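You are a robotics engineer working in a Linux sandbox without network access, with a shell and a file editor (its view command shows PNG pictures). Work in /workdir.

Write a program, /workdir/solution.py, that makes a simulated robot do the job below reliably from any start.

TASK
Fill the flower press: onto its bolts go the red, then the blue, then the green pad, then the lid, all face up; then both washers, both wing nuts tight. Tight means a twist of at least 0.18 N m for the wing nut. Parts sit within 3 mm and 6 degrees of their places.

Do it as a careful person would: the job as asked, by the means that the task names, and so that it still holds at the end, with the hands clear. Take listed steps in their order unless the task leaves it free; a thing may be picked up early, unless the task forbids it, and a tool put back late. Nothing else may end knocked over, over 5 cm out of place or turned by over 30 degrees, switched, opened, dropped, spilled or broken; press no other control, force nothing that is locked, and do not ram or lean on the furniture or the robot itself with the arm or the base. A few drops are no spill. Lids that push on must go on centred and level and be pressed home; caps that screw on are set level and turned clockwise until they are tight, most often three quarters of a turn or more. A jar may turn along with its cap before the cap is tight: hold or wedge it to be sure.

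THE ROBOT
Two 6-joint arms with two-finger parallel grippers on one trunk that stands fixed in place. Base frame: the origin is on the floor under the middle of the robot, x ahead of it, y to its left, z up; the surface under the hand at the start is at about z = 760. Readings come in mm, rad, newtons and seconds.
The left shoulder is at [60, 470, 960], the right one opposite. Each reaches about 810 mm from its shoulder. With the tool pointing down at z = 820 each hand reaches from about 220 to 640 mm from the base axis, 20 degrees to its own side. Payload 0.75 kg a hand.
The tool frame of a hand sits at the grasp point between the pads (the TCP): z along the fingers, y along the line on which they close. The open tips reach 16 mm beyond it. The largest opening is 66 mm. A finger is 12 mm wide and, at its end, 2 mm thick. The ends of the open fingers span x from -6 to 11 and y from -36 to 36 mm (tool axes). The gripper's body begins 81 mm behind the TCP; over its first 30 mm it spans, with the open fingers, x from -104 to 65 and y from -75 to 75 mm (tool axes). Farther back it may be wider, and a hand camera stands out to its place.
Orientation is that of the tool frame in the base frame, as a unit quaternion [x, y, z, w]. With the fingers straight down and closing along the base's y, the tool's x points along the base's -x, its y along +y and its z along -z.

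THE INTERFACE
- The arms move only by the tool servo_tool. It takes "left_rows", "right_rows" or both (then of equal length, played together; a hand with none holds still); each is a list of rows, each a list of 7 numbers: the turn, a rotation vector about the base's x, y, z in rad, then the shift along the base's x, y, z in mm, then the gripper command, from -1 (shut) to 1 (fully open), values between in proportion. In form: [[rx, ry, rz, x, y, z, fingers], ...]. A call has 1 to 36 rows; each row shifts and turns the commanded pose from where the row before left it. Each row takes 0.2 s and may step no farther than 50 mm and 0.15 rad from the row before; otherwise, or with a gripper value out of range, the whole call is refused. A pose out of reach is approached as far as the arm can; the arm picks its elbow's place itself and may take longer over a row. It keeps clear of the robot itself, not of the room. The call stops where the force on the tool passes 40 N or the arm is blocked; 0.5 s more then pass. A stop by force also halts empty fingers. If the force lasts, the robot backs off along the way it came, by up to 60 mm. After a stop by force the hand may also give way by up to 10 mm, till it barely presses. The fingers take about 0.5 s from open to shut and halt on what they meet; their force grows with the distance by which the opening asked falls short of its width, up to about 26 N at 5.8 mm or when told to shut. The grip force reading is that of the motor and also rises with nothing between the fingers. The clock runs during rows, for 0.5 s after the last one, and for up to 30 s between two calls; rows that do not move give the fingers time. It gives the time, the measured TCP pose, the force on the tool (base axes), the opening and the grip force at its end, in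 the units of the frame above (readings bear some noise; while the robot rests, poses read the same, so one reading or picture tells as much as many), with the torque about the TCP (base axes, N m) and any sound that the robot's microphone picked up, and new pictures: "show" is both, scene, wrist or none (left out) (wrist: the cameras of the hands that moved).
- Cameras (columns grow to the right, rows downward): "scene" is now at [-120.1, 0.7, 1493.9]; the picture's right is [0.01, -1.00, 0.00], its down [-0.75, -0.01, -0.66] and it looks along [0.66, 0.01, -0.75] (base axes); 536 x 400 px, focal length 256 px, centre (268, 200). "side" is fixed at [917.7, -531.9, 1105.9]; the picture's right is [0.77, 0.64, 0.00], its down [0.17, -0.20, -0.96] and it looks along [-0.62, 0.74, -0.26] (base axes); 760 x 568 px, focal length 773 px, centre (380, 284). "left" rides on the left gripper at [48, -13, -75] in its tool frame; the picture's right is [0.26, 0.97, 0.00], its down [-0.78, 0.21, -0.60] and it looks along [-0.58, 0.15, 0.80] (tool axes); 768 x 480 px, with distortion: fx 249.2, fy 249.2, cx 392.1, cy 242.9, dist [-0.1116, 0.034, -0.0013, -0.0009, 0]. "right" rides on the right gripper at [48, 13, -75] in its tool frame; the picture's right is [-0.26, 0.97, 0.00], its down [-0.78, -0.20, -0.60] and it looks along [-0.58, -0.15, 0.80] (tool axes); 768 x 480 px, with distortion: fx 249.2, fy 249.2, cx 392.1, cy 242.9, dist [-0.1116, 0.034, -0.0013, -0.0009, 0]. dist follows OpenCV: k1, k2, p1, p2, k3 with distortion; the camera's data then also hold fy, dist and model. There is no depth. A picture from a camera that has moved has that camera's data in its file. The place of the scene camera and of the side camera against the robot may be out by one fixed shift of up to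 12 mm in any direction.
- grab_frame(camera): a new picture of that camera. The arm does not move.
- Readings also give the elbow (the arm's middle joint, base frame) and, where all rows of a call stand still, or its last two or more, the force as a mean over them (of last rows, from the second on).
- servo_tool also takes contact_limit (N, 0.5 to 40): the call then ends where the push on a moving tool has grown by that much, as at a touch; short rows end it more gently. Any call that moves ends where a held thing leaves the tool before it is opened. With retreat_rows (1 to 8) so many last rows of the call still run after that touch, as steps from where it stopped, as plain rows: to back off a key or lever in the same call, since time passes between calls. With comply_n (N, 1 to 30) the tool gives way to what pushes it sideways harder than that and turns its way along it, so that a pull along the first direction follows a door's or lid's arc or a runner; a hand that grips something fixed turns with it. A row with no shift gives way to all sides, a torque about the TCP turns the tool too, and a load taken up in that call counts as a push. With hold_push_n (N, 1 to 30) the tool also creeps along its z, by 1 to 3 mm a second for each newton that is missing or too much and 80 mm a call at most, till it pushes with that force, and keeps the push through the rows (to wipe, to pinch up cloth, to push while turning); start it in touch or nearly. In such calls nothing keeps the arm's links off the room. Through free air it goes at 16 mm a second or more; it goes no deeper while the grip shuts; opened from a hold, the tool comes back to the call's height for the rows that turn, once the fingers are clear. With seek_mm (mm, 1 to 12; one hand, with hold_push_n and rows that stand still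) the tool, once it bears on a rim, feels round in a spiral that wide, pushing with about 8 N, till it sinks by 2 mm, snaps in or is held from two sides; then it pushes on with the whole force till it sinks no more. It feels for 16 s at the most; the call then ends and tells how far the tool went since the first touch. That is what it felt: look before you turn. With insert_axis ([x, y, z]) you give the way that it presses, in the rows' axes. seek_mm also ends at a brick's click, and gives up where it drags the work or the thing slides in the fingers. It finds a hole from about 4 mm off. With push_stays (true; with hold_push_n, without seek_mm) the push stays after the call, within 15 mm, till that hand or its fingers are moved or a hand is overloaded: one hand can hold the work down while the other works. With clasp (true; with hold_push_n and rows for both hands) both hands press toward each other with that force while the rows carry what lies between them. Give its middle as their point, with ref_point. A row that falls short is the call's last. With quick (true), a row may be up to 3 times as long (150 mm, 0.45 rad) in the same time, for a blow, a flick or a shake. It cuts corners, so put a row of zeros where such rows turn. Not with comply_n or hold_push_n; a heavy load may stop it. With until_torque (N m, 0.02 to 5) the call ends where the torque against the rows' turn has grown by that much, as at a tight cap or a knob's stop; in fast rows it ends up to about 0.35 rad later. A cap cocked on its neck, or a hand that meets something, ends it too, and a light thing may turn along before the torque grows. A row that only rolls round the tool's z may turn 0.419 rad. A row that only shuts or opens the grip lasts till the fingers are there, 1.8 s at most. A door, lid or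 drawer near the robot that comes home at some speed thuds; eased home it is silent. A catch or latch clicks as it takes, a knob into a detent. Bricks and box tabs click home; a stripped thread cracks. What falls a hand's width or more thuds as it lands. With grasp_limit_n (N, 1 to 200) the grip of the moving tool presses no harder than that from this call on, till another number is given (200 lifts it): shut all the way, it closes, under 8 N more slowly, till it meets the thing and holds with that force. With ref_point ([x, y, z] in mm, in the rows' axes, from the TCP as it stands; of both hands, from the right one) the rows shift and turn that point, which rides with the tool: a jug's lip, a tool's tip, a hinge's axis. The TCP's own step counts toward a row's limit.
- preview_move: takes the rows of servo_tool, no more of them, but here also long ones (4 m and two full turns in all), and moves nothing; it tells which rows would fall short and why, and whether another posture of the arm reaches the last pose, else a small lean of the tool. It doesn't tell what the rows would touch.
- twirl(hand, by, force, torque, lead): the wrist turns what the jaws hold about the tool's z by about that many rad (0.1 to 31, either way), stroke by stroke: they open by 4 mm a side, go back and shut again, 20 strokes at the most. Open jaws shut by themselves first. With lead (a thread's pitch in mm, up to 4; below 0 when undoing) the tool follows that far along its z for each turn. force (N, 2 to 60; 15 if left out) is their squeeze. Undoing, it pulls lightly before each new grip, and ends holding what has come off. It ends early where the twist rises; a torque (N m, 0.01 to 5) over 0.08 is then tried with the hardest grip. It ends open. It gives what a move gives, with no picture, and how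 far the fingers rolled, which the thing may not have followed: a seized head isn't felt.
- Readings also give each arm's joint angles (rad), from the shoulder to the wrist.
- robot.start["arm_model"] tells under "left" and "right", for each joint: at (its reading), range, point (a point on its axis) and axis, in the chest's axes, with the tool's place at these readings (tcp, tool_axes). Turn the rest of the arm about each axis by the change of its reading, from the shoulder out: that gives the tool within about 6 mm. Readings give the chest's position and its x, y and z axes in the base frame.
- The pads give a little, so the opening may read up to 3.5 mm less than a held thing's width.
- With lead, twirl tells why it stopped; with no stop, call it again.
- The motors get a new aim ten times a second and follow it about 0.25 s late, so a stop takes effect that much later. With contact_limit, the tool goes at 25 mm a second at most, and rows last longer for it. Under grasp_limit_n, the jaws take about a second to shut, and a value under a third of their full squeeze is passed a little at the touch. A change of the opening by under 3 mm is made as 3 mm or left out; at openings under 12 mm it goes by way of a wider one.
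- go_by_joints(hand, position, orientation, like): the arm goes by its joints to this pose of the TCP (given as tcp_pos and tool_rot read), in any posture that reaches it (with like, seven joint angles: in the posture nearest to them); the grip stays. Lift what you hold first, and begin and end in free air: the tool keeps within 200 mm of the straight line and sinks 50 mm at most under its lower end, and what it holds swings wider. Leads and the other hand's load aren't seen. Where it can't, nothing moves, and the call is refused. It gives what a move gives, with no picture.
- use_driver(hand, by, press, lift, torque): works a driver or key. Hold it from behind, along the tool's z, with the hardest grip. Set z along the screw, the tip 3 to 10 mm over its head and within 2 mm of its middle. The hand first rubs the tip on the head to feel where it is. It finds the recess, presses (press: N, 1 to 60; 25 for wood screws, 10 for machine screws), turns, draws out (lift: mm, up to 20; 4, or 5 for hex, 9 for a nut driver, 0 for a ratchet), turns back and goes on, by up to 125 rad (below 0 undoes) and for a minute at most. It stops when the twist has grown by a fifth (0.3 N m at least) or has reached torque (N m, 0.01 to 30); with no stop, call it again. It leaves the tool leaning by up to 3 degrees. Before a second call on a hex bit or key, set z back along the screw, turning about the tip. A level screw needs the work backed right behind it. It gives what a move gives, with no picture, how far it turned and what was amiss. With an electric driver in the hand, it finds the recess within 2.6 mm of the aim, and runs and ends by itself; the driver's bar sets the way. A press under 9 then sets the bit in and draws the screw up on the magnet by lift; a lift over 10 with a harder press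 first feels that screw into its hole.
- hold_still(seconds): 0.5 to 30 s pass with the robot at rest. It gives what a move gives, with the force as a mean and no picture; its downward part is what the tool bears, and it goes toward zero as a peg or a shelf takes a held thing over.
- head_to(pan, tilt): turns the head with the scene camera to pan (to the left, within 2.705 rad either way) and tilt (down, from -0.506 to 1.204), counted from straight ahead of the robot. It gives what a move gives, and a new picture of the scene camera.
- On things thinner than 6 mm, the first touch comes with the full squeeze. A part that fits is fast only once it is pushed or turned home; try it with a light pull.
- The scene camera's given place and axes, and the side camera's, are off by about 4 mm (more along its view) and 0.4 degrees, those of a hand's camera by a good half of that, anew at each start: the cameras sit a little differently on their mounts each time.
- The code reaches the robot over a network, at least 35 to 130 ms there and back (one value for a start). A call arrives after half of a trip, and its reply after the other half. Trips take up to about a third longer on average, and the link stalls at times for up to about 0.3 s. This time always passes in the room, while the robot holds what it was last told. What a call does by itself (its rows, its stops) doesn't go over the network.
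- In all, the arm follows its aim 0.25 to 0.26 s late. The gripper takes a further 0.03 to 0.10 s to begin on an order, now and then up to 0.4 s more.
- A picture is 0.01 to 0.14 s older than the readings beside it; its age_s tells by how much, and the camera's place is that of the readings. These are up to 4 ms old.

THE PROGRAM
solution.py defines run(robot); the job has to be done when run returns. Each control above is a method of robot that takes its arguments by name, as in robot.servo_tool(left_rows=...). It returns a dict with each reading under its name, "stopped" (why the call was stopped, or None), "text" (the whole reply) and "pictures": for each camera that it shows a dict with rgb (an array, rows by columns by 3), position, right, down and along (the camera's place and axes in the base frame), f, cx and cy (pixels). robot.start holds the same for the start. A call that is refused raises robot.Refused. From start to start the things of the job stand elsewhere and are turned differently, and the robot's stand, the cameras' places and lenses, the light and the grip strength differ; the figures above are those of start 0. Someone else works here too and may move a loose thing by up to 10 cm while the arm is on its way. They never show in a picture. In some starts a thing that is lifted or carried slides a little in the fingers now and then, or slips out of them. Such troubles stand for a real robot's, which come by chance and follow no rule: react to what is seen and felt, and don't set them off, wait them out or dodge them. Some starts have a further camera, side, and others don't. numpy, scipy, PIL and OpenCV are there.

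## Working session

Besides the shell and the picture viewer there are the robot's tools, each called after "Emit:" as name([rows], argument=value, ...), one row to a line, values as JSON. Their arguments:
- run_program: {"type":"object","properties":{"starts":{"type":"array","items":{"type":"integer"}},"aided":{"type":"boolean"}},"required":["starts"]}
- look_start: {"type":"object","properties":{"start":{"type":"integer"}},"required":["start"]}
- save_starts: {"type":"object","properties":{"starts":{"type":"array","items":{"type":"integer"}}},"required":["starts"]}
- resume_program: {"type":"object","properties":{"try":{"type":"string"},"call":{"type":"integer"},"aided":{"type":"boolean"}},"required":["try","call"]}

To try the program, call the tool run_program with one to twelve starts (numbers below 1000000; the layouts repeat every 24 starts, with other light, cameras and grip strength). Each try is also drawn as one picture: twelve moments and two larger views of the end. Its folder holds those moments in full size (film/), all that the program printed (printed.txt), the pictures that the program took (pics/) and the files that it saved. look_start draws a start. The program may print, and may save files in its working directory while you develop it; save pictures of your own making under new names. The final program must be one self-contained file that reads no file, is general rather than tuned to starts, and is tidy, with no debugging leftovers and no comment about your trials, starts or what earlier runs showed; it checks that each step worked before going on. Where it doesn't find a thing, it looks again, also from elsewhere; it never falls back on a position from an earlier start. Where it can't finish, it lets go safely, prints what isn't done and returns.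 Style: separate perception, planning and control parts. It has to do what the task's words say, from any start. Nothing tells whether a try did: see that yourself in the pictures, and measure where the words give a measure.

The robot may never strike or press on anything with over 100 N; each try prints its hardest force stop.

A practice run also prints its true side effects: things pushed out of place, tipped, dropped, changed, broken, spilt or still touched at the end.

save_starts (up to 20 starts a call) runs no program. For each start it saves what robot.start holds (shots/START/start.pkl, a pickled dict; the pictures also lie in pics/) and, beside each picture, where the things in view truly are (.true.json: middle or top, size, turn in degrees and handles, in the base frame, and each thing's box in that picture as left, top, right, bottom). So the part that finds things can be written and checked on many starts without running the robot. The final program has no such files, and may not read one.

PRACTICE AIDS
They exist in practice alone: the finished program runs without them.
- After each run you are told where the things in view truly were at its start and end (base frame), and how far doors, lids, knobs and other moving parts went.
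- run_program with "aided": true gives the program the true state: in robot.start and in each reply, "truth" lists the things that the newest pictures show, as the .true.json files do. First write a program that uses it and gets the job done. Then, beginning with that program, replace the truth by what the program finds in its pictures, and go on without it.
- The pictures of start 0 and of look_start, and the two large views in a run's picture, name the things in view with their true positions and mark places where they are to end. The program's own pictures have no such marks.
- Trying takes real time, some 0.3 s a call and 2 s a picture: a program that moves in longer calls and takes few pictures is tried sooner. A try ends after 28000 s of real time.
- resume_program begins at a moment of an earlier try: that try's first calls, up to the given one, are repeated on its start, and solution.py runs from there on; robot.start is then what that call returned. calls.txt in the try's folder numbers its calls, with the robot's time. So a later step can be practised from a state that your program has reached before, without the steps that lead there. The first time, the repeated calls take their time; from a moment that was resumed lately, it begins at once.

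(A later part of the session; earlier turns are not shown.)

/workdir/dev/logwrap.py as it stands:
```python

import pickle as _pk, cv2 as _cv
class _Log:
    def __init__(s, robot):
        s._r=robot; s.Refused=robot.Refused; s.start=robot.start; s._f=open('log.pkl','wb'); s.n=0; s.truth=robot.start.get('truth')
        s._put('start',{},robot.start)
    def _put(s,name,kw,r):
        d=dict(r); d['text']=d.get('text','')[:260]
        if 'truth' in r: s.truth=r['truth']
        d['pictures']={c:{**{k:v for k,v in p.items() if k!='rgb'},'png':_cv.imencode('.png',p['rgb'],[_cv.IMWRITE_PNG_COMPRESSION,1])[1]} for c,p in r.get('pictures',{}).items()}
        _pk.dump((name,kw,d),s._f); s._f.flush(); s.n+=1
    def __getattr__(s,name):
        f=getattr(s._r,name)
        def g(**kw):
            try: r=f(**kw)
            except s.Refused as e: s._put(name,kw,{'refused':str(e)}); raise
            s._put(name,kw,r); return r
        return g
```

```bash
cd /workdir; wc -l src/*.py; cat dev/build.sh; cat dev/ed.py; nproc; free -g
```

```text
    20 src/00_head.py
   107 src/10_geometry.py
    75 src/15_kinematics.py
   394 src/20_shapes.py
   278 src/30_pictures.py
   139 src/35_filter.py
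   322 src/40_scene.py
    91 src/45_planning.py
   302 src/46_planner.py
   192 src/50_control.py
   133 src/60_looking.py
   303 src/65_handling.py
   203 src/70_job.py
  2559 total
#!/bin/bash
cd /workdir; cat src/*.py > solution.py
if [ "$1" != clean ]; then cat dev/logwrap.py dev/trace.py $1 >> solution.py; fi
python3 -m pyflakes solution.py 2>/dev/null; python3 -c "import solution" && wc solution.py; rm -rf __pycache__
def sub(f,a,b):
    import glob
    f=glob.glob('/workdir/src/%s*'%f)[0] if '/' not in f else f
    s=open(f).read(); assert s.count(a)==1,(f,s.count(a),a); open(f,'w').write(s.replace(a,b))
def redef(f,name,new):
    "replace a whole def or class"
    import glob,ast
    f=glob.glob('/workdir/src/%s*'%f)[0]; s=open(f).read(); L=s.split('\n')
    cls,_,fn=name.rpartition('.'); t=ast.parse(s)
    if cls: t=[n for n in t.body if getattr(n,'name',0)==cls][0]
    ns=[n for n in ast.walk(t) if isinstance(n,(ast.FunctionDef,ast.ClassDef)) and n.name==fn]; assert len(ns)==1,(name,len(ns)); n=ns[0]
    a=min([n.lineno]+[d.lineno for d in n.decorator_list])-1
    if new.strip(): L[a:n.end_lineno]=new.strip('\n').split('\n')
    else: L[a:n.end_lineno+1]=[]
    open(f,'w').write('\n'.join(L))
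2
               total        used        free      shared  buff/cache   available
Mem:               3           0           3           0           0           3
Swap:              0           0           0
```

```bash
cd /workdir; cat src/00_head.py src/10_geometry.py src/15_kinematics.py
```

```text
"""Fill the flower press: three pads, the lid, two washers and two tight wing nuts.

Parts of this file: geometry, perception, planning, control and the job's steps.
Lengths are in mm and angles in rad; poses are 4 x 4 matrices in the robot's base frame.
"""
import contextlib
import functools
import itertools
from collections import namedtuple

import cv2
import numpy as np
from scipy import ndimage
from scipy.spatial import cKDTree
from scipy.spatial.transform import Rotation


class Setback(Exception):
    """A step didn't work out as planned."""


# ======================================================================================
# Geometry
# ======================================================================================

DEG = np.pi / 180
X_AXIS, Y_AXIS, UP = np.eye(3)


def unit(v):
    v = np.asarray(v, float)
    return v / np.maximum(np.linalg.norm(v, axis=-1, keepdims=True), 1e-12)


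def wrap(angle, period=2 * np.pi):
    return (angle + period / 2) % period - period / 2


def skew(v):
    return np.array([[0, -v[2], v[1]], [v[2], 0, -v[0]], [-v[1], v[0], 0]], float)


def circle(n):
    angle = (np.arange(n) + 0.5) * 2 * np.pi / n
    return np.stack([np.cos(angle), np.sin(angle), np.zeros(n)], 1)


def turn(rotvec):
    return cv2.Rodrigues(np.asarray(rotvec, float))[0]


def rotvec_of(matrix):
    w = np.array([matrix[2, 1] - matrix[1, 2], matrix[0, 2] - matrix[2, 0], matrix[1, 0] - matrix[0, 1]]) / 2
    sine, cosine = np.linalg.norm(w), (np.trace(matrix) - 1) / 2
    if cosine < -0.9:
        return Rotation.from_matrix(matrix).as_rotvec()
    return w * (np.arctan2(sine, cosine) / sine if sine > 1e-9 else 1.0)


def pose(position=(0, 0, 0), rotation=None):
    T = np.eye(4)
    T[:3, 3] = position
    if rotation is not None:
        T[:3, :3] = rotation
    return T


def level_pose(x, y, z, yaw):
    return pose((x, y, z), turn(UP * yaw))


def invert(T):
    return pose(-T[:3, :3].T @ T[:3, 3], T[:3, :3].T)


def apply(T, points):
    return np.asarray(points, float) @ T[:3, :3].T + T[:3, 3]


def shifted(T, by):
    return pose(T[:3, 3] + by, T[:3, :3])


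def yaw_of(T):
    return np.arctan2(T[1, 0], T[0, 0])


def angle_between(a, b):
    return float(np.arccos(np.clip(unit(a) @ unit(b), -1, 1)))


def nudged(T, step):
    """T shifted by step[:3] and turned about its own origin by step[3:], both in base axes."""
    return pose(T[:3, 3] + step[:3], turn(step[3:]) @ T[:3, :3])


def step_between(A, B):
    """The step that nudges A onto B."""
    return np.concatenate([B[:3, 3] - A[:3, 3], rotvec_of(B[:3, :3] @ A[:3, :3].T)])


def carried_step(lever):
    """Matrix that maps a body's step at one point to its step at a point `lever` away."""
    M = np.eye(6)
    M[:3, 3:] = -skew(lever)
    return M


def spread(slide, lift, tilt, spin):
    """Covariance of a pose step, from standard deviations in mm and rad."""
    return np.diag(np.array([slide, slide, lift, tilt, tilt, spin], float) ** 2)


def tilt_of(T):
    return angle_between(T[:3, 2], UP)


def flat_distance(a, b):
    return np.linalg.norm((np.asarray(a) - b)[..., :2], axis=-1)


def azimuth_of(v):
    return np.arctan2(v[1], v[0])


def ramp(value, zero, one):
    return np.clip((value - zero) / (one - zero), 0, 1)

JOINTS = [0, 1, 3, 4, 5, 6]         # the entries of a seven-angle reading that move
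LIMIT_CARE = np.array([1, 0.15, 1, 1, 1, 1])        # the shoulder's command stays off its limit, as the arm sags toward it


class Kinematics:
    """One arm. Joint angles are as read; `offsets` and the shift `stand` turn read poses into true ones."""

    def __init__(self, start, side):
        model, chest = start["arm_model"][side], np.array(start["chest position"])
        self.limits = np.array(model["range"])[JOINTS]
        self.offsets, self.stand = np.zeros(6), np.zeros(3)
        self._set_home(unit(np.array(model["axis"])[JOINTS]), np.array(model["point"])[JOINTS] + chest,
                       pose(model["tcp"] + chest, Rotation.from_matrix(np.array(model["tool_axes"]).T).as_matrix()))
        self._set_home(*self._chain(-np.array(model["at"])[JOINTS]))
        self.shoulder, elbow, wrist = self._points[[1, 2, 4]]
        self._links = elbow - self.shoulder, wrist - elbow
        self._length = np.linalg.norm(self._links, axis=1).sum()
        self._wrist_in_tool = apply(invert(self._home), wrist)
        self.sense = -np.sign(self._axes[5] @ self._home[:3, 2])        # 1 if the last joint turns anticlockwise

    def _set_home(self, axes, points, tool):
        self._axes, self._points, self._home = axes, points, tool

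    def _chain(self, q):
        R, t, axes, points = np.eye(3), np.zeros(3), np.empty((6, 3)), np.empty((6, 3))
        for i in range(6):
            axes[i], points[i] = R @ self._axes[i], R @ self._points[i] + t
            R = R @ turn(self._axes[i] * q[i])
            t = points[i] - R @ self._points[i]
        return axes, points, pose(t, R) @ self._home

    def read_tool(self, q):
        return self._chain(q)[2]

    def tool(self, q):
        return shifted(self._chain(q + self.offsets)[2], self.stand)

    def _to_wrist(self, tool):
        return apply(tool, self._wrist_in_tool) - self.stand - self.shoulder

    def slack(self, tool):
        """How much farther the arm could stretch."""
        return self._length - np.linalg.norm(self._to_wrist(tool))

    def jacobian(self, q, point):
        axes, points, _ = self._chain(q + self.offsets)
        return np.vstack([np.cross(axes, point - self.stand - points).T, axes.T])

    def solve(self, tool, margin=0.06):
        """Joint angles for a true tool pose (elbow up, wrist bent down), or None."""
        a = self._axes
        wrist = self._to_wrist(tool)
        ahead = unit(np.cross(a[1], UP))
        upper, fore = (np.linalg.norm(link) for link in self._links)
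        upper_rise, fore_rise = (np.arctan2(link[2], link @ ahead) for link in self._links)
        cosine = (wrist @ wrist - upper ** 2 - fore ** 2) / (2 * upper * fore)
        if not -0.95 < cosine < np.cos(0.3):
            return None
        bend = np.arccos(cosine)
        rise = np.arctan2(wrist[2], np.hypot(*wrist[:2])) + np.arctan2(fore * np.sin(bend), upper + fore * cosine)
        q = np.zeros(6)
        q[0] = wrap(np.arctan2(wrist[1], wrist[0]) - np.arctan2(ahead[1], ahead[0])) * np.sign(a[0, 2])
        q[1] = upper_rise - rise
        q[2] = wrap(bend - upper_rise + fore_rise)
        rest = (turn(a[0] * q[0]) @ turn(a[1] * q[1]) @ turn(a[2] * q[2])).T @ tool[:3, :3] @ self._home[:3, :3].T
        frame = np.array([a[3], a[4], np.cross(a[3], a[4])])
        rest = frame @ rest @ frame.T
        q[3] = np.arctan2(rest[1, 0], -rest[2, 0])
        q[4] = np.arccos(np.clip(rest[0, 0], -1, 1))
        q[5] = np.arctan2(rest[0, 1], rest[0, 2]) * np.sign(a[5] @ a[3])
        q -= self.offsets
        within_limits = (np.minimum(q - self.limits[:, 0], self.limits[:, 1] - q) > margin * LIMIT_CARE).all()
        return q if within_limits and q[4] > 0.22 and abs(q[3]) < 2.3 else None
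```

```bash
cd /workdir; cat src/45_planning.py src/46_planner.py
```

```text
# ======================================================================================
# Planning 1: ways to grip
# ======================================================================================

# The tool's pose, the opening beforehand, the range of openings that mean a good hold, what speaks against it,
# and how much farther down to aim so that the fingertips bear on the table.
Grip = namedtuple("Grip", "tool opening widths cost bear", defaults=[0.0])
Goal = namedtuple("Goal", "pose cost")
SLAB_OPENING = 61
LYING_LEANS = *range(-35, 46, 5), 48, 51


def hand_axes(azimuth, lean=0.0, roll=0.0):
    """Fingers down, then leaning toward the azimuth; the camera is on the far side from it, low if lean > 0."""
    return turn(UP * azimuth) @ turn(-Y_AXIS * lean) @ np.diag([-1.0, 1.0, -1.0]) @ turn(UP * roll)


def pinch(point, axes, floor):
    """The tool pose that has the point midway between the fingers and their lowest corner at the height `floor`."""
    depth = (point[2] - floor - FINGER_CUTS[0, 1] * abs(axes[2, 0])) / -axes[2, 2]
    return pose(point + axes @ (UP * depth - FINGERTIP), axes)


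def held_widths(width):
    return width - 4.0, width + 1.8


def slab_grips(part):
    """Across the width. With a slight lean the camera sees both holes."""
    return [Grip(part.pose @ pinch(part.shape.middle / 2 + X_AXIS * along, hand_axes(azimuth, lean * DEG), 1.5),
                 SLAB_OPENING, held_widths(SLAB_WIDTH), ((lean - 15) / 25) ** 2 + (along / 25) ** 2)
            for azimuth in (0, np.pi) for lean in range(-30, 41, 5) for along in (0, -10, 10, -20, 20, -35, 35)]


def upright_grips(part):
    """A flat washer by its rim, or a standing nut by its hub."""
    is_nut = isinstance(part.shape, Nut)
    return [Grip(part.pose @ pinch(UP * 5.5, hand_axes(azimuth * DEG, lean * DEG), 2.0 if is_nut and not lean else 1.0),
                 round(part.shape.width + 15), held_widths(part.shape.width), (lean / 30) ** 2)
            for azimuth in range(0, 360, 180 if is_nut else 15) for lean in (0, 10, 20, 28, 35, 42, -10, -20, -28, -35)]


def hub_grips(part):
    """Straight down, so that the wrist can turn the nut."""
    return [grip for grip in upright_grips(part) if not grip.cost]



def span_grips(part):
    """A lying part where it is widest, so that leaning the hand over sets it upright. A nut may have one wing down:
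    the hand tilts a little to that side, and the low corners of the fingers go to the wings' tips."""
    shape, T, grips = part.shape, part.pose, []
    foot = np.append(apply(T, shape.waist)[:2], apply(T, shape.hull)[:, 2].min())
    level = unit(np.cross(UP, T[:3, 2]))
    roll = np.cross(level, T[:3, 0]) * np.sign(T[:3, 0] @ level) * isinstance(shape, Nut)
    for azimuth, lean in itertools.product((-90, 90), LYING_LEANS):
        axes = turn(roll / 4) @ hand_axes(azimuth_of(level) + azimuth * DEG, lean * DEG)
        tips = (foot - unit(axes[:, 0] * [1, 1, 0]) * 5.3 * np.sin(2.5 * lean * DEG)
                + UP * (1.2 + np.abs(axes[2, :2]) @ [6, shape.size / 2]))
        grips.append(Grip(pose(tips - axes @ FINGERTIP, axes), round(shape.size + 10), held_widths(shape.size), (lean / 45) ** 2, 4.0))
    return grips


def axis_grips(part):
    """A lying part along its axis, only to bring it nearer; the fingers turn it into line."""
    shape, T = part.shape, part.pose
    length, low = shape.hull[:, 2].max(), apply(T, shape.hull)[:, 2].min()
    return [Grip(pinch(apply(T, UP * length / 2), hand_axes(azimuth_of(T[:3, 2]) + (side + askew) * DEG, lean * DEG), low + 1.2),
                 round(length + 24), (shape.height - 4, length + 8), (lean / 45) ** 2 + (askew / 20) ** 2)
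            for side in (-90, 90) for askew in (0, -12, 12, -24, 24) for lean in LYING_LEANS]


def press_grips(part, bolt=None):
    """By the sides of the base, clear of the bolts and of a hand that works on the given one."""
    grips, skin = [], gripper(FULL_OPENING).skin
    for along, azimuth, lean in itertools.product(range(-70, 71, 10), (0, np.pi), (-36, -30, -20, 20, 30, 38, 45)):
        tool = pinch(np.array([along, 0, 8.0]), hand_axes(azimuth, lean * DEG), 2.5)
        points = apply(tool, skin)
        body = points[skin[:, 2] < -60]
        gap = min(part.shape.gap(body).min(), Sweep().gap(points - bolt.foot).min() if bolt else np.inf)
        if gap > 5:
            grips.append(Grip(part.pose @ tool, SLAB_OPENING, (SLAB_WIDTH - 4, SLAB_WIDTH + 3),
                              ramp(gap, 15, 5) + (along / 120) ** 2))
    return grips


def hub_tool(hub, azimuth):
    """The pose of a hand that is to turn a nut whose underside is at the point `hub`."""
    return pinch(hub + UP * 5, hand_axes(azimuth), hub[2] + 2.5)


# ======================================================================================
# Planning 2: which arm, which grip, where to, and by which way
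# ======================================================================================

OUTWARD = {"left": 1, "right": -1}
HOPELESS = 25.0                                     # no plan may cost more
OVERHEAD = TABLE_Z + 90                             # above all things of the job
STROKE_END = {"left": -45 * DEG, "right": -135 * DEG}       # of the last joint; keeps the hand's back outward
WRIST_TURN = 160 * DEG
EASY_REACH = 550.0                                  # from the shoulder, for a hand that points straight down


class Move(namedtuple("Move", "arm part grips_for choice goal cost")):
    """An arm is to take a part to the pose `goal`."""

    @property
    def grip(self):
        """The chosen grip, for the part as it is now believed to lie."""
        return self.grips_for(self.part)[self.choice]


def least_gap(points, obstacles, margin=0.0):
    return np.min(gaps_to(points, obstacles) - margin)


def turned_goals(T, count, cost=0.0):
    return [Goal(T @ level_pose(0, 0, 0, 2 * np.pi * i / count), cost) for i in range(count)]


class Planner:
    def __init__(self, scene, arms):
        self.scene, self.arms = scene, arms

    def other(self, arm):
        return next(other for other in self.arms.values() if other is not arm)

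    def other_hand(self, arm):
        return gripper(round(self.other(arm).opening)), self.other(arm).tool

    # ---- What a pose costs

    @staticmethod
    def strain(arm, tool):
        """Grows toward the limits of the arm's reach and of its wrist, and as the hand's body nears the table."""
        slack, height = arm.kin.slack(tool), apply(tool, Gripper.BODY_CORNERS)[:, 2].min() - TABLE_Z
        q = arm.kin.solve(tool, 0.13) if slack > 9 and height > 4 else None
        if q is None or arm.kin.solve(shifted(tool, UP * 55)) is None:
            return np.inf
        return (1.5 * ramp(slack, 45, 10) ** 2 + 1.5 * ramp(height, 26, 4) ** 2 + ramp(q[4], 0.75, 0.25)
                + ramp(abs(q[3]), 0.9, 2.0) + 0.5 * ramp(np.abs(arm.kin.limits - q[:, None]).min(), 0.3, 0.0) + 0.05 * abs(q[5]))

    def crowding(self, arm, tool, opening, but=None):
        """Grows as the hand nears a thing; the fingertips may graze what is right under them."""
        skin = gripper(opening).skin
        points, back = apply(tool, skin), FINGERTIP[2] - skin[:, 2]
        obstacles = self.scene.obstacles(but) + [self.other_hand(arm)] * self.other(arm).holds_press
        gap = least_gap(points + np.outer(back < 60, 4 * UP), obstacles, 0.03 * back)
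        return np.inf if gap < 0.5 or points[:, 2].min() < TABLE_Z - 2 else 2.5 * ramp(gap, 5, 0.5) ** 2

    # ---- Choosing a move

    def best_goal(self, arm, part, hold, opening, goals, bound=HOPELESS):
        """The goal that is cheapest for a part held at the pose `hold` in the tool's frame, with its whole cost."""
        best, to_tool = None, invert(hold)
        options = [Goal(goal.pose, goal.cost + self.strain(arm, goal.pose @ to_tool)) for goal in goals if goal.cost < bound]
        for T, cost in sorted(options, key=lambda goal: goal.cost)[:12]:
            if cost < bound:
                cost += self.crowding(arm, T @ to_tool, opening, part)
            if cost < bound:
                best, bound = Goal(T, cost), cost - 0.03
        return best

    def choose(self, arms, part, grips_for, goals, bound=HOPELESS):
        """The cheapest way for one of the arms to take the part to one of the goals, or None."""
        best, cheapest, grips = None, min((goal.cost for goal in goals), default=HOPELESS), grips_for(part)
        picks = [(grip.cost + self.strain(arm, grip.tool), arm, i) for arm in arms for i, grip in enumerate(grips)]
        for cost, arm, i in sorted(picks, key=lambda pick: pick[0]):
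            if cost + cheapest < bound:
                tool, opening = grips[i][:2]
                cost += self.crowding(arm, tool, opening, part)
                goal = self.best_goal(arm, part, invert(tool) @ part.pose, opening, goals, bound - cost)
                if goal:
                    best, bound = Move(arm, part, grips_for, i, goal.pose, cost + goal.cost), cost + goal.cost - 0.03
        return best

    # ---- Places to put things

    def _working_y(self, arm):
        """How far toward its own side the arm needs the press in order to turn a nut."""
        shoulder = arm.kin.shoulder
        aside = np.sqrt(max(EASY_REACH ** 2 - (self.scene.press.middle[0] - shoulder[0]) ** 2, 200 ** 2))
        return shoulder[1] - OUTWARD[arm.side] * (aside + BOLT_X)

    def waiting_room(self, points, worker):
        """How far the worker's nut would be, at these points, from where the press slides and the other hand holds it."""
        press, sign = self.scene.press, OUTWARD[worker.side]
        x, y = press.middle[:2]
        ends = {arm.side: OUTWARD[arm.side] * max(OUTWARD[arm.side] * np.array([y, self._working_y(arm)]))
                for arm in self.arms.values()}
        half_x, half_y = np.abs(press.pose[:2, :2]) @ [SLAB_LENGTH / 2, SLAB_WIDTH / 2]
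        from_lane = np.maximum.reduce([np.abs(points[..., 0] - x) - half_x, points[..., 1] - ends["left"] - half_y,
                                       ends["right"] - half_y - points[..., 1]])
        return np.minimum(from_lane, flat_distance(points, (x, self._working_y(worker) - sign * BOLT_X, 0)) - 150)

    def free_spots(self, part, carrier, user):
        """A few roomy points of the table or the rack, each with a cost, where `carrier` can leave a small part for `user`.
        They keep near the rack, because white things farther back look like bare table."""
        scene, inland = self.scene, ndimage.distance_transform_edt(self.scene.table) * AREA_CELL
        safe = (inland > 30) & ((AREA[..., 0] < scene.rack[0, 3] + 205) | (flat_distance(AREA, part.middle) < 15))
        bays = apply(scene.rack, Rack.bays)
        points, inland = np.vstack([AREA[safe], bays]), np.append(inland[safe], np.full(len(bays), 60))
        room = np.append(scene.distance_to_things(part)[safe], gaps_to(bays + UP * 10, scene.things(part)))
        cost = (3 * ramp(room, 55, 25) ** 2 + 3 * ramp(inland, 75, 30) ** 2 + flat_distance(points, part.middle) / 500
                + np.maximum(flat_distance(points, user.kin.shoulder) - EASY_REACH + 10, 0) / 20
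                + (np.maximum(flat_distance(points, carrier.kin.shoulder) - EASY_REACH - 50, 0) / 40) ** 2)
        if part in scene.nuts:
            cost += (8 if carrier is user else 1) * ramp(self.waiting_room(points, user), 52, 32)
        cost[room < 25] = np.inf
        spots = []
        while len(spots) < 5 and cost.min() < HOPELESS:
            spots.append((points[cost.argmin()], cost.min()))
            cost += 6 * ramp(flat_distance(points, spots[-1][0]), 75, 15) ** 2
        return spots

    def _rising_cost(self, arm, part, T):
        """What it will cost to take a part that lies at T with the hand leaning toward its top, so as to stand it up."""
        grips = [grip for grip in span_grips(Part(part.name, part.shape, T)) if grip.tool[:3, 2] @ T[:3, 2] < -0.45]
        costs = [(self.strain(arm, grip.tool), grip) for grip in grips[::2]]
        return min([6] + [cost + self.crowding(arm, grip.tool, grip.opening, part) for cost, grip in costs if cost < 6])

    def table_goals(self, part, carrier, user, attitudes):
        """The attitudes, which are goals about the origin, turned every way on free spots."""
        goals = [Goal(level_pose(*point, yaw * DEG) @ T, cost + extra + 3 * (carrier is not user))
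                 for point, cost in self.free_spots(part, carrier, user) for T, extra in attitudes for yaw in range(0, 360, 30)]
        return [Goal(T, cost + (T[2, 2] < 0.5 and self._rising_cost(user, part, T))) for T, cost in goals]

    def relay(self, part, user):
        """The cheapest move that gets a small part upright or at least nearer to `user`, or None."""
        shape = part.shape
        if tilt_of(part.pose) < 35 * DEG:
            ways = [(upright_grips, [Goal(np.eye(4), 0)])]
        else:
            as_it_lies = Goal(shifted(part.pose, -np.append(part.middle[:2], apply(part.pose, shape.hull)[:, 2].min())), 7)
            sense = np.sign(part.pose[2, 1])
            tipped = [Goal(shape.resting(0, sense * tip * DEG), cost) for tip, cost in ((0, 0), (10, 0.2), (19, 0.9), (27, 2.5))]
            if tilt_of(part.pose) > 105 * DEG:
                tipped.append(Goal(shape.resting(0, sense * np.pi / 2), 4))
            ways = [(span_grips, tipped + [as_it_lies]), (axis_grips, [as_it_lies])]
        best = None
        for (grips_for, attitudes), arm in itertools.product(ways, (user, self.other(user))):
            goals = self.table_goals(part, arm, user, attitudes)
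            best = self.choose([arm], part, grips_for, goals, best.cost if best else HOPELESS) or best
        return best

    def relay_slab(self, slab):
        """The cheapest move to another place on the rack, or None."""
        places = [self.scene.rack @ pose(place) for place in Rack.places]
        goals = [goal for T in places
                 if least_gap(apply(T, slab.shape.skin), self.scene.things(slab)) > 3 and flat_distance(T[:3, 3], slab.middle) > 30
                 for goal in turned_goals(T, 2, flat_distance(T[:3, 3], self.scene.press.middle) / 300)]
        return self.choose(self.arms.values(), slab, slab_grips, goals)

    def can_slide(self, goal):
        """Is the press's straight way to the goal free, and on the table?"""
        press = self.scene.press
        step, obstacles = step_between(press.pose, goal), self.scene.obstacles(press)
        edge = shell(Prism.board(SLAB_LENGTH, SLAB_WIDTH, 3, 7))
        enough = min(12.0, least_gap(apply(press.pose, edge), obstacles) - 0.5)
        swept = np.vstack([apply(nudged(press.pose, step * share), edge) for share in (0.2, 0.5, 1.0)])
        return least_gap(swept, obstacles) > enough and self.scene.table[area_cells(swept)].mean() > 0.98

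    def slide(self, goals):
        """The cheapest move that slides the press to one of the goals, or None."""
        return self.choose(self.arms.values(), self.scene.press, press_grips, [goal for goal in goals if self.can_slide(goal.pose)])

    def make_room(self, plan):
        """The shortest slide of the press after which `plan` finds a move, or None."""
        press, now = self.scene.press, self.scene.press.pose
        for x, y in sorted(itertools.product((0, -25, 40), range(-200, 201, 40)), key=np.linalg.norm)[1:]:
            move = self.slide([Goal(shifted(now, (x, y, 0)), 0)])
            if move:
                press.pose = shifted(now, 0.85 * np.array([x, y, 0]))
                helps, press.pose = plan(), now
                if helps:
                    return move
        return None

    def press_goals(self, worker, bolt, home):
        """Poses of the press, near its home, in which `worker` can turn a nut on the bolt."""
        now, goals = self.scene.press.pose, []
        askew = wrap(yaw_of(self.scene.rack) - yaw_of(home), np.pi)
        for x, y, share in itertools.product(range(-48, 13, 12), range(-220, 221, 10), (0, 0.5, 1)):
            T = nudged(home, np.array([x, y, 0, 0, 0, share * askew]))
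            tool = self.stroke_start(worker, apply(T, bolt.tip))
            cost = (flat_distance(T[:3, 3], now[:3, 3]) + flat_distance(T[:3, 3], home[:3, 3])) / 200 + abs(share * askew)
            if worker.kin.slack(tool) > 22:
                goals.append(Goal(T, cost + 2 * self.strain(worker, tool)))
        free = (goal for goal in sorted(goals, key=lambda goal: goal.cost) if goal.cost < HOPELESS and self.can_slide(goal.pose))
        return list(itertools.islice(free, 60))

    # ---- Strokes that turn a nut

    @staticmethod
    def azimuth_at(arm, point, wrist):
        """Which way a hand faces that points straight down at a point with its last joint at `wrist`."""
        return azimuth_of(point - arm.kin.shoulder - arm.kin.stand) + wrist + arm.kin.sense * arm.kin.offsets[5]

    def stroke_start(self, arm, hub):
        return hub_tool(hub, self.azimuth_at(arm, hub, STROKE_END[arm.side] + np.pi))

    def stroke(self, arm, tool, hub, angle):
        """The joint path that turns a pose by the angle about the upright through `hub`."""
        turns = np.linspace(0, angle, int(abs(angle) / 0.14) + 2)[1:]
        return [self.joints(arm, pose(hub, turn(UP * part)) @ shifted(tool, -hub)) for part in turns]

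    # ---- Paths

    @staticmethod
    def joints(arm, tool):
        """Joint angles for the pose or, if it is a little out of reach, for a nearer one."""
        inward = unit((arm.kin.shoulder - tool[:3, 3]) * [1, 1, 0])
        for distance in (0, 2, 5, 10, 20, 35, -10, -30):
            q = arm.kin.solve(shifted(tool, inward * distance), 0.03)
            if q is not None:
                return q
        raise Setback("a pose is out of the %s arm's reach" % arm.side)

    def line(self, arm, start, end):
        step = step_between(start, end)
        count = int(max(np.linalg.norm(step[:3]) / 8, np.linalg.norm(step[3:]) / 0.05)) + 1
        return [self.joints(arm, nudged(start, step * (i + 1) / count)) for i in range(count)]

    def route(self, arm, tool, floor=0.0):
        """Joint paths up, across and down to a pose, as low as the things on the way allow but not under `floor`."""
        skin = gripper(round(max(arm.opening, arm.fingers))).skin[::3]
        if arm.load:
            skin = np.vstack([skin, apply(arm.load.hold, arm.load.part.shape.skin)])
        obstacles = self.scene.obstacles() + [self.other_hand(arm)]

        def raised(T, height):
            return shifted(T, UP * max(0.0, height - apply(T, skin)[:, 2].min()))

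        best, widest = None, -np.inf
        for height in np.unique(np.maximum(TABLE_Z + np.array([35, 60, 84, 104, 135, 190]), floor)):
            start, end = raised(arm.tool, height), raised(tool, height)
            try:
                first, last = self.joints(arm, start), self.joints(arm, end)
                count = int(np.abs((last - first) * [600, 500, 400, 220, 220, 130]).max() / 18) + 2
                across = [self.joints(arm, raised(arm.kin.tool(q), height)) for q in np.linspace(first, last, count)]
                legs = self.line(arm, arm.tool, start), across, self.line(arm, end, tool)
            except Setback:
                continue
            gap = least_gap(np.vstack([apply(arm.kin.tool(q), skin) for q in across]), obstacles)
            if gap > widest + 1:
                best, widest = legs, gap
            if gap > 12:
                break
        if widest < 2:
            raise Setback("the %s hand has no free way" % arm.side)
        return best

    # ---- Where to look from

    @staticmethod
    def viewpoint(arm, camera, point, distance, axes, slant=0.14):
        """A pose with about these axes that shows the point from a distance; it leans as far as reach demands."""
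        outward, skin = unit((point - arm.kin.shoulder) * [1, 1, 0]), gripper(FULL_OPENING).skin
        for lean in np.arange(0, 61, 3) * DEG:
            R = turn(np.cross(outward, UP) * lean) @ axes
            T = pose(point - R @ (camera.mount[:3, 3] + unit([-slant, 0, 1]) * distance), R)
            T = shifted(T, UP * max(0.0, OVERHEAD + 8 - apply(T, skin)[:, 2].min()))
            if arm.kin.solve(T, 0.12) is not None and arm.kin.slack(T) > 22:
                return T
        return None

    def close_viewpoints(self, arm, camera, part, point):
        """Poses all around that show the place, the clearest first."""
        points, clear = point + circle(10) * min(0.5 * part.shape.size, 70), camera.clear_pixels(FULL_OPENING)
        blockers, options = self.scene.things(part) + [self.other_hand(arm)], []
        for wrist in np.array([0, 70, -70, 135, -135]) * DEG:
            axes = hand_axes(self.azimuth_at(arm, point, wrist))
            T = self.viewpoint(arm, camera, point, 185 if part.shape.small else 215, axes, 0.3)
            if T is not None and self.crowding(arm, T, FULL_OPENING) < 0.1:
                options.append((round(camera.sees(T @ camera.mount, points, clear, blockers).mean() * 3), T))
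        return [T for _, T in sorted(options, key=lambda option: -option[0])]

    def peeks(self, arm, camera, tool, points):
        """Two poses beside this one from which the camera sees the points past the load, from different sides."""
        clear, options = camera.clear_pixels(arm.opening), []
        for radius, direction in itertools.product((20, 35, 50), circle(12)):
            T = shifted(tool, radius * direction)
            if arm.kin.solve(T) is not None and least_gap(apply(T, gripper(FULL_OPENING).skin), [self.other_hand(arm)]) > 8:
                place = T @ camera.mount
                shown = camera.sees(place, points, clear, [(arm.load.part.shape, T @ arm.load.hold)]).mean()
                options.append((4 * shown - radius / 150, (place[:3, 3] - points.mean(0))[:2], T))
        if not options:
            raise Setback("there is no room to look at the bolts")
        _, sight, first = max(options, key=lambda option: option[0])
        sideways = unit(sight)[::-1] * [1, -1]
        return [max(options, key=lambda option: option[0] + abs(option[1] @ sideways) / 60)[2], first]
```

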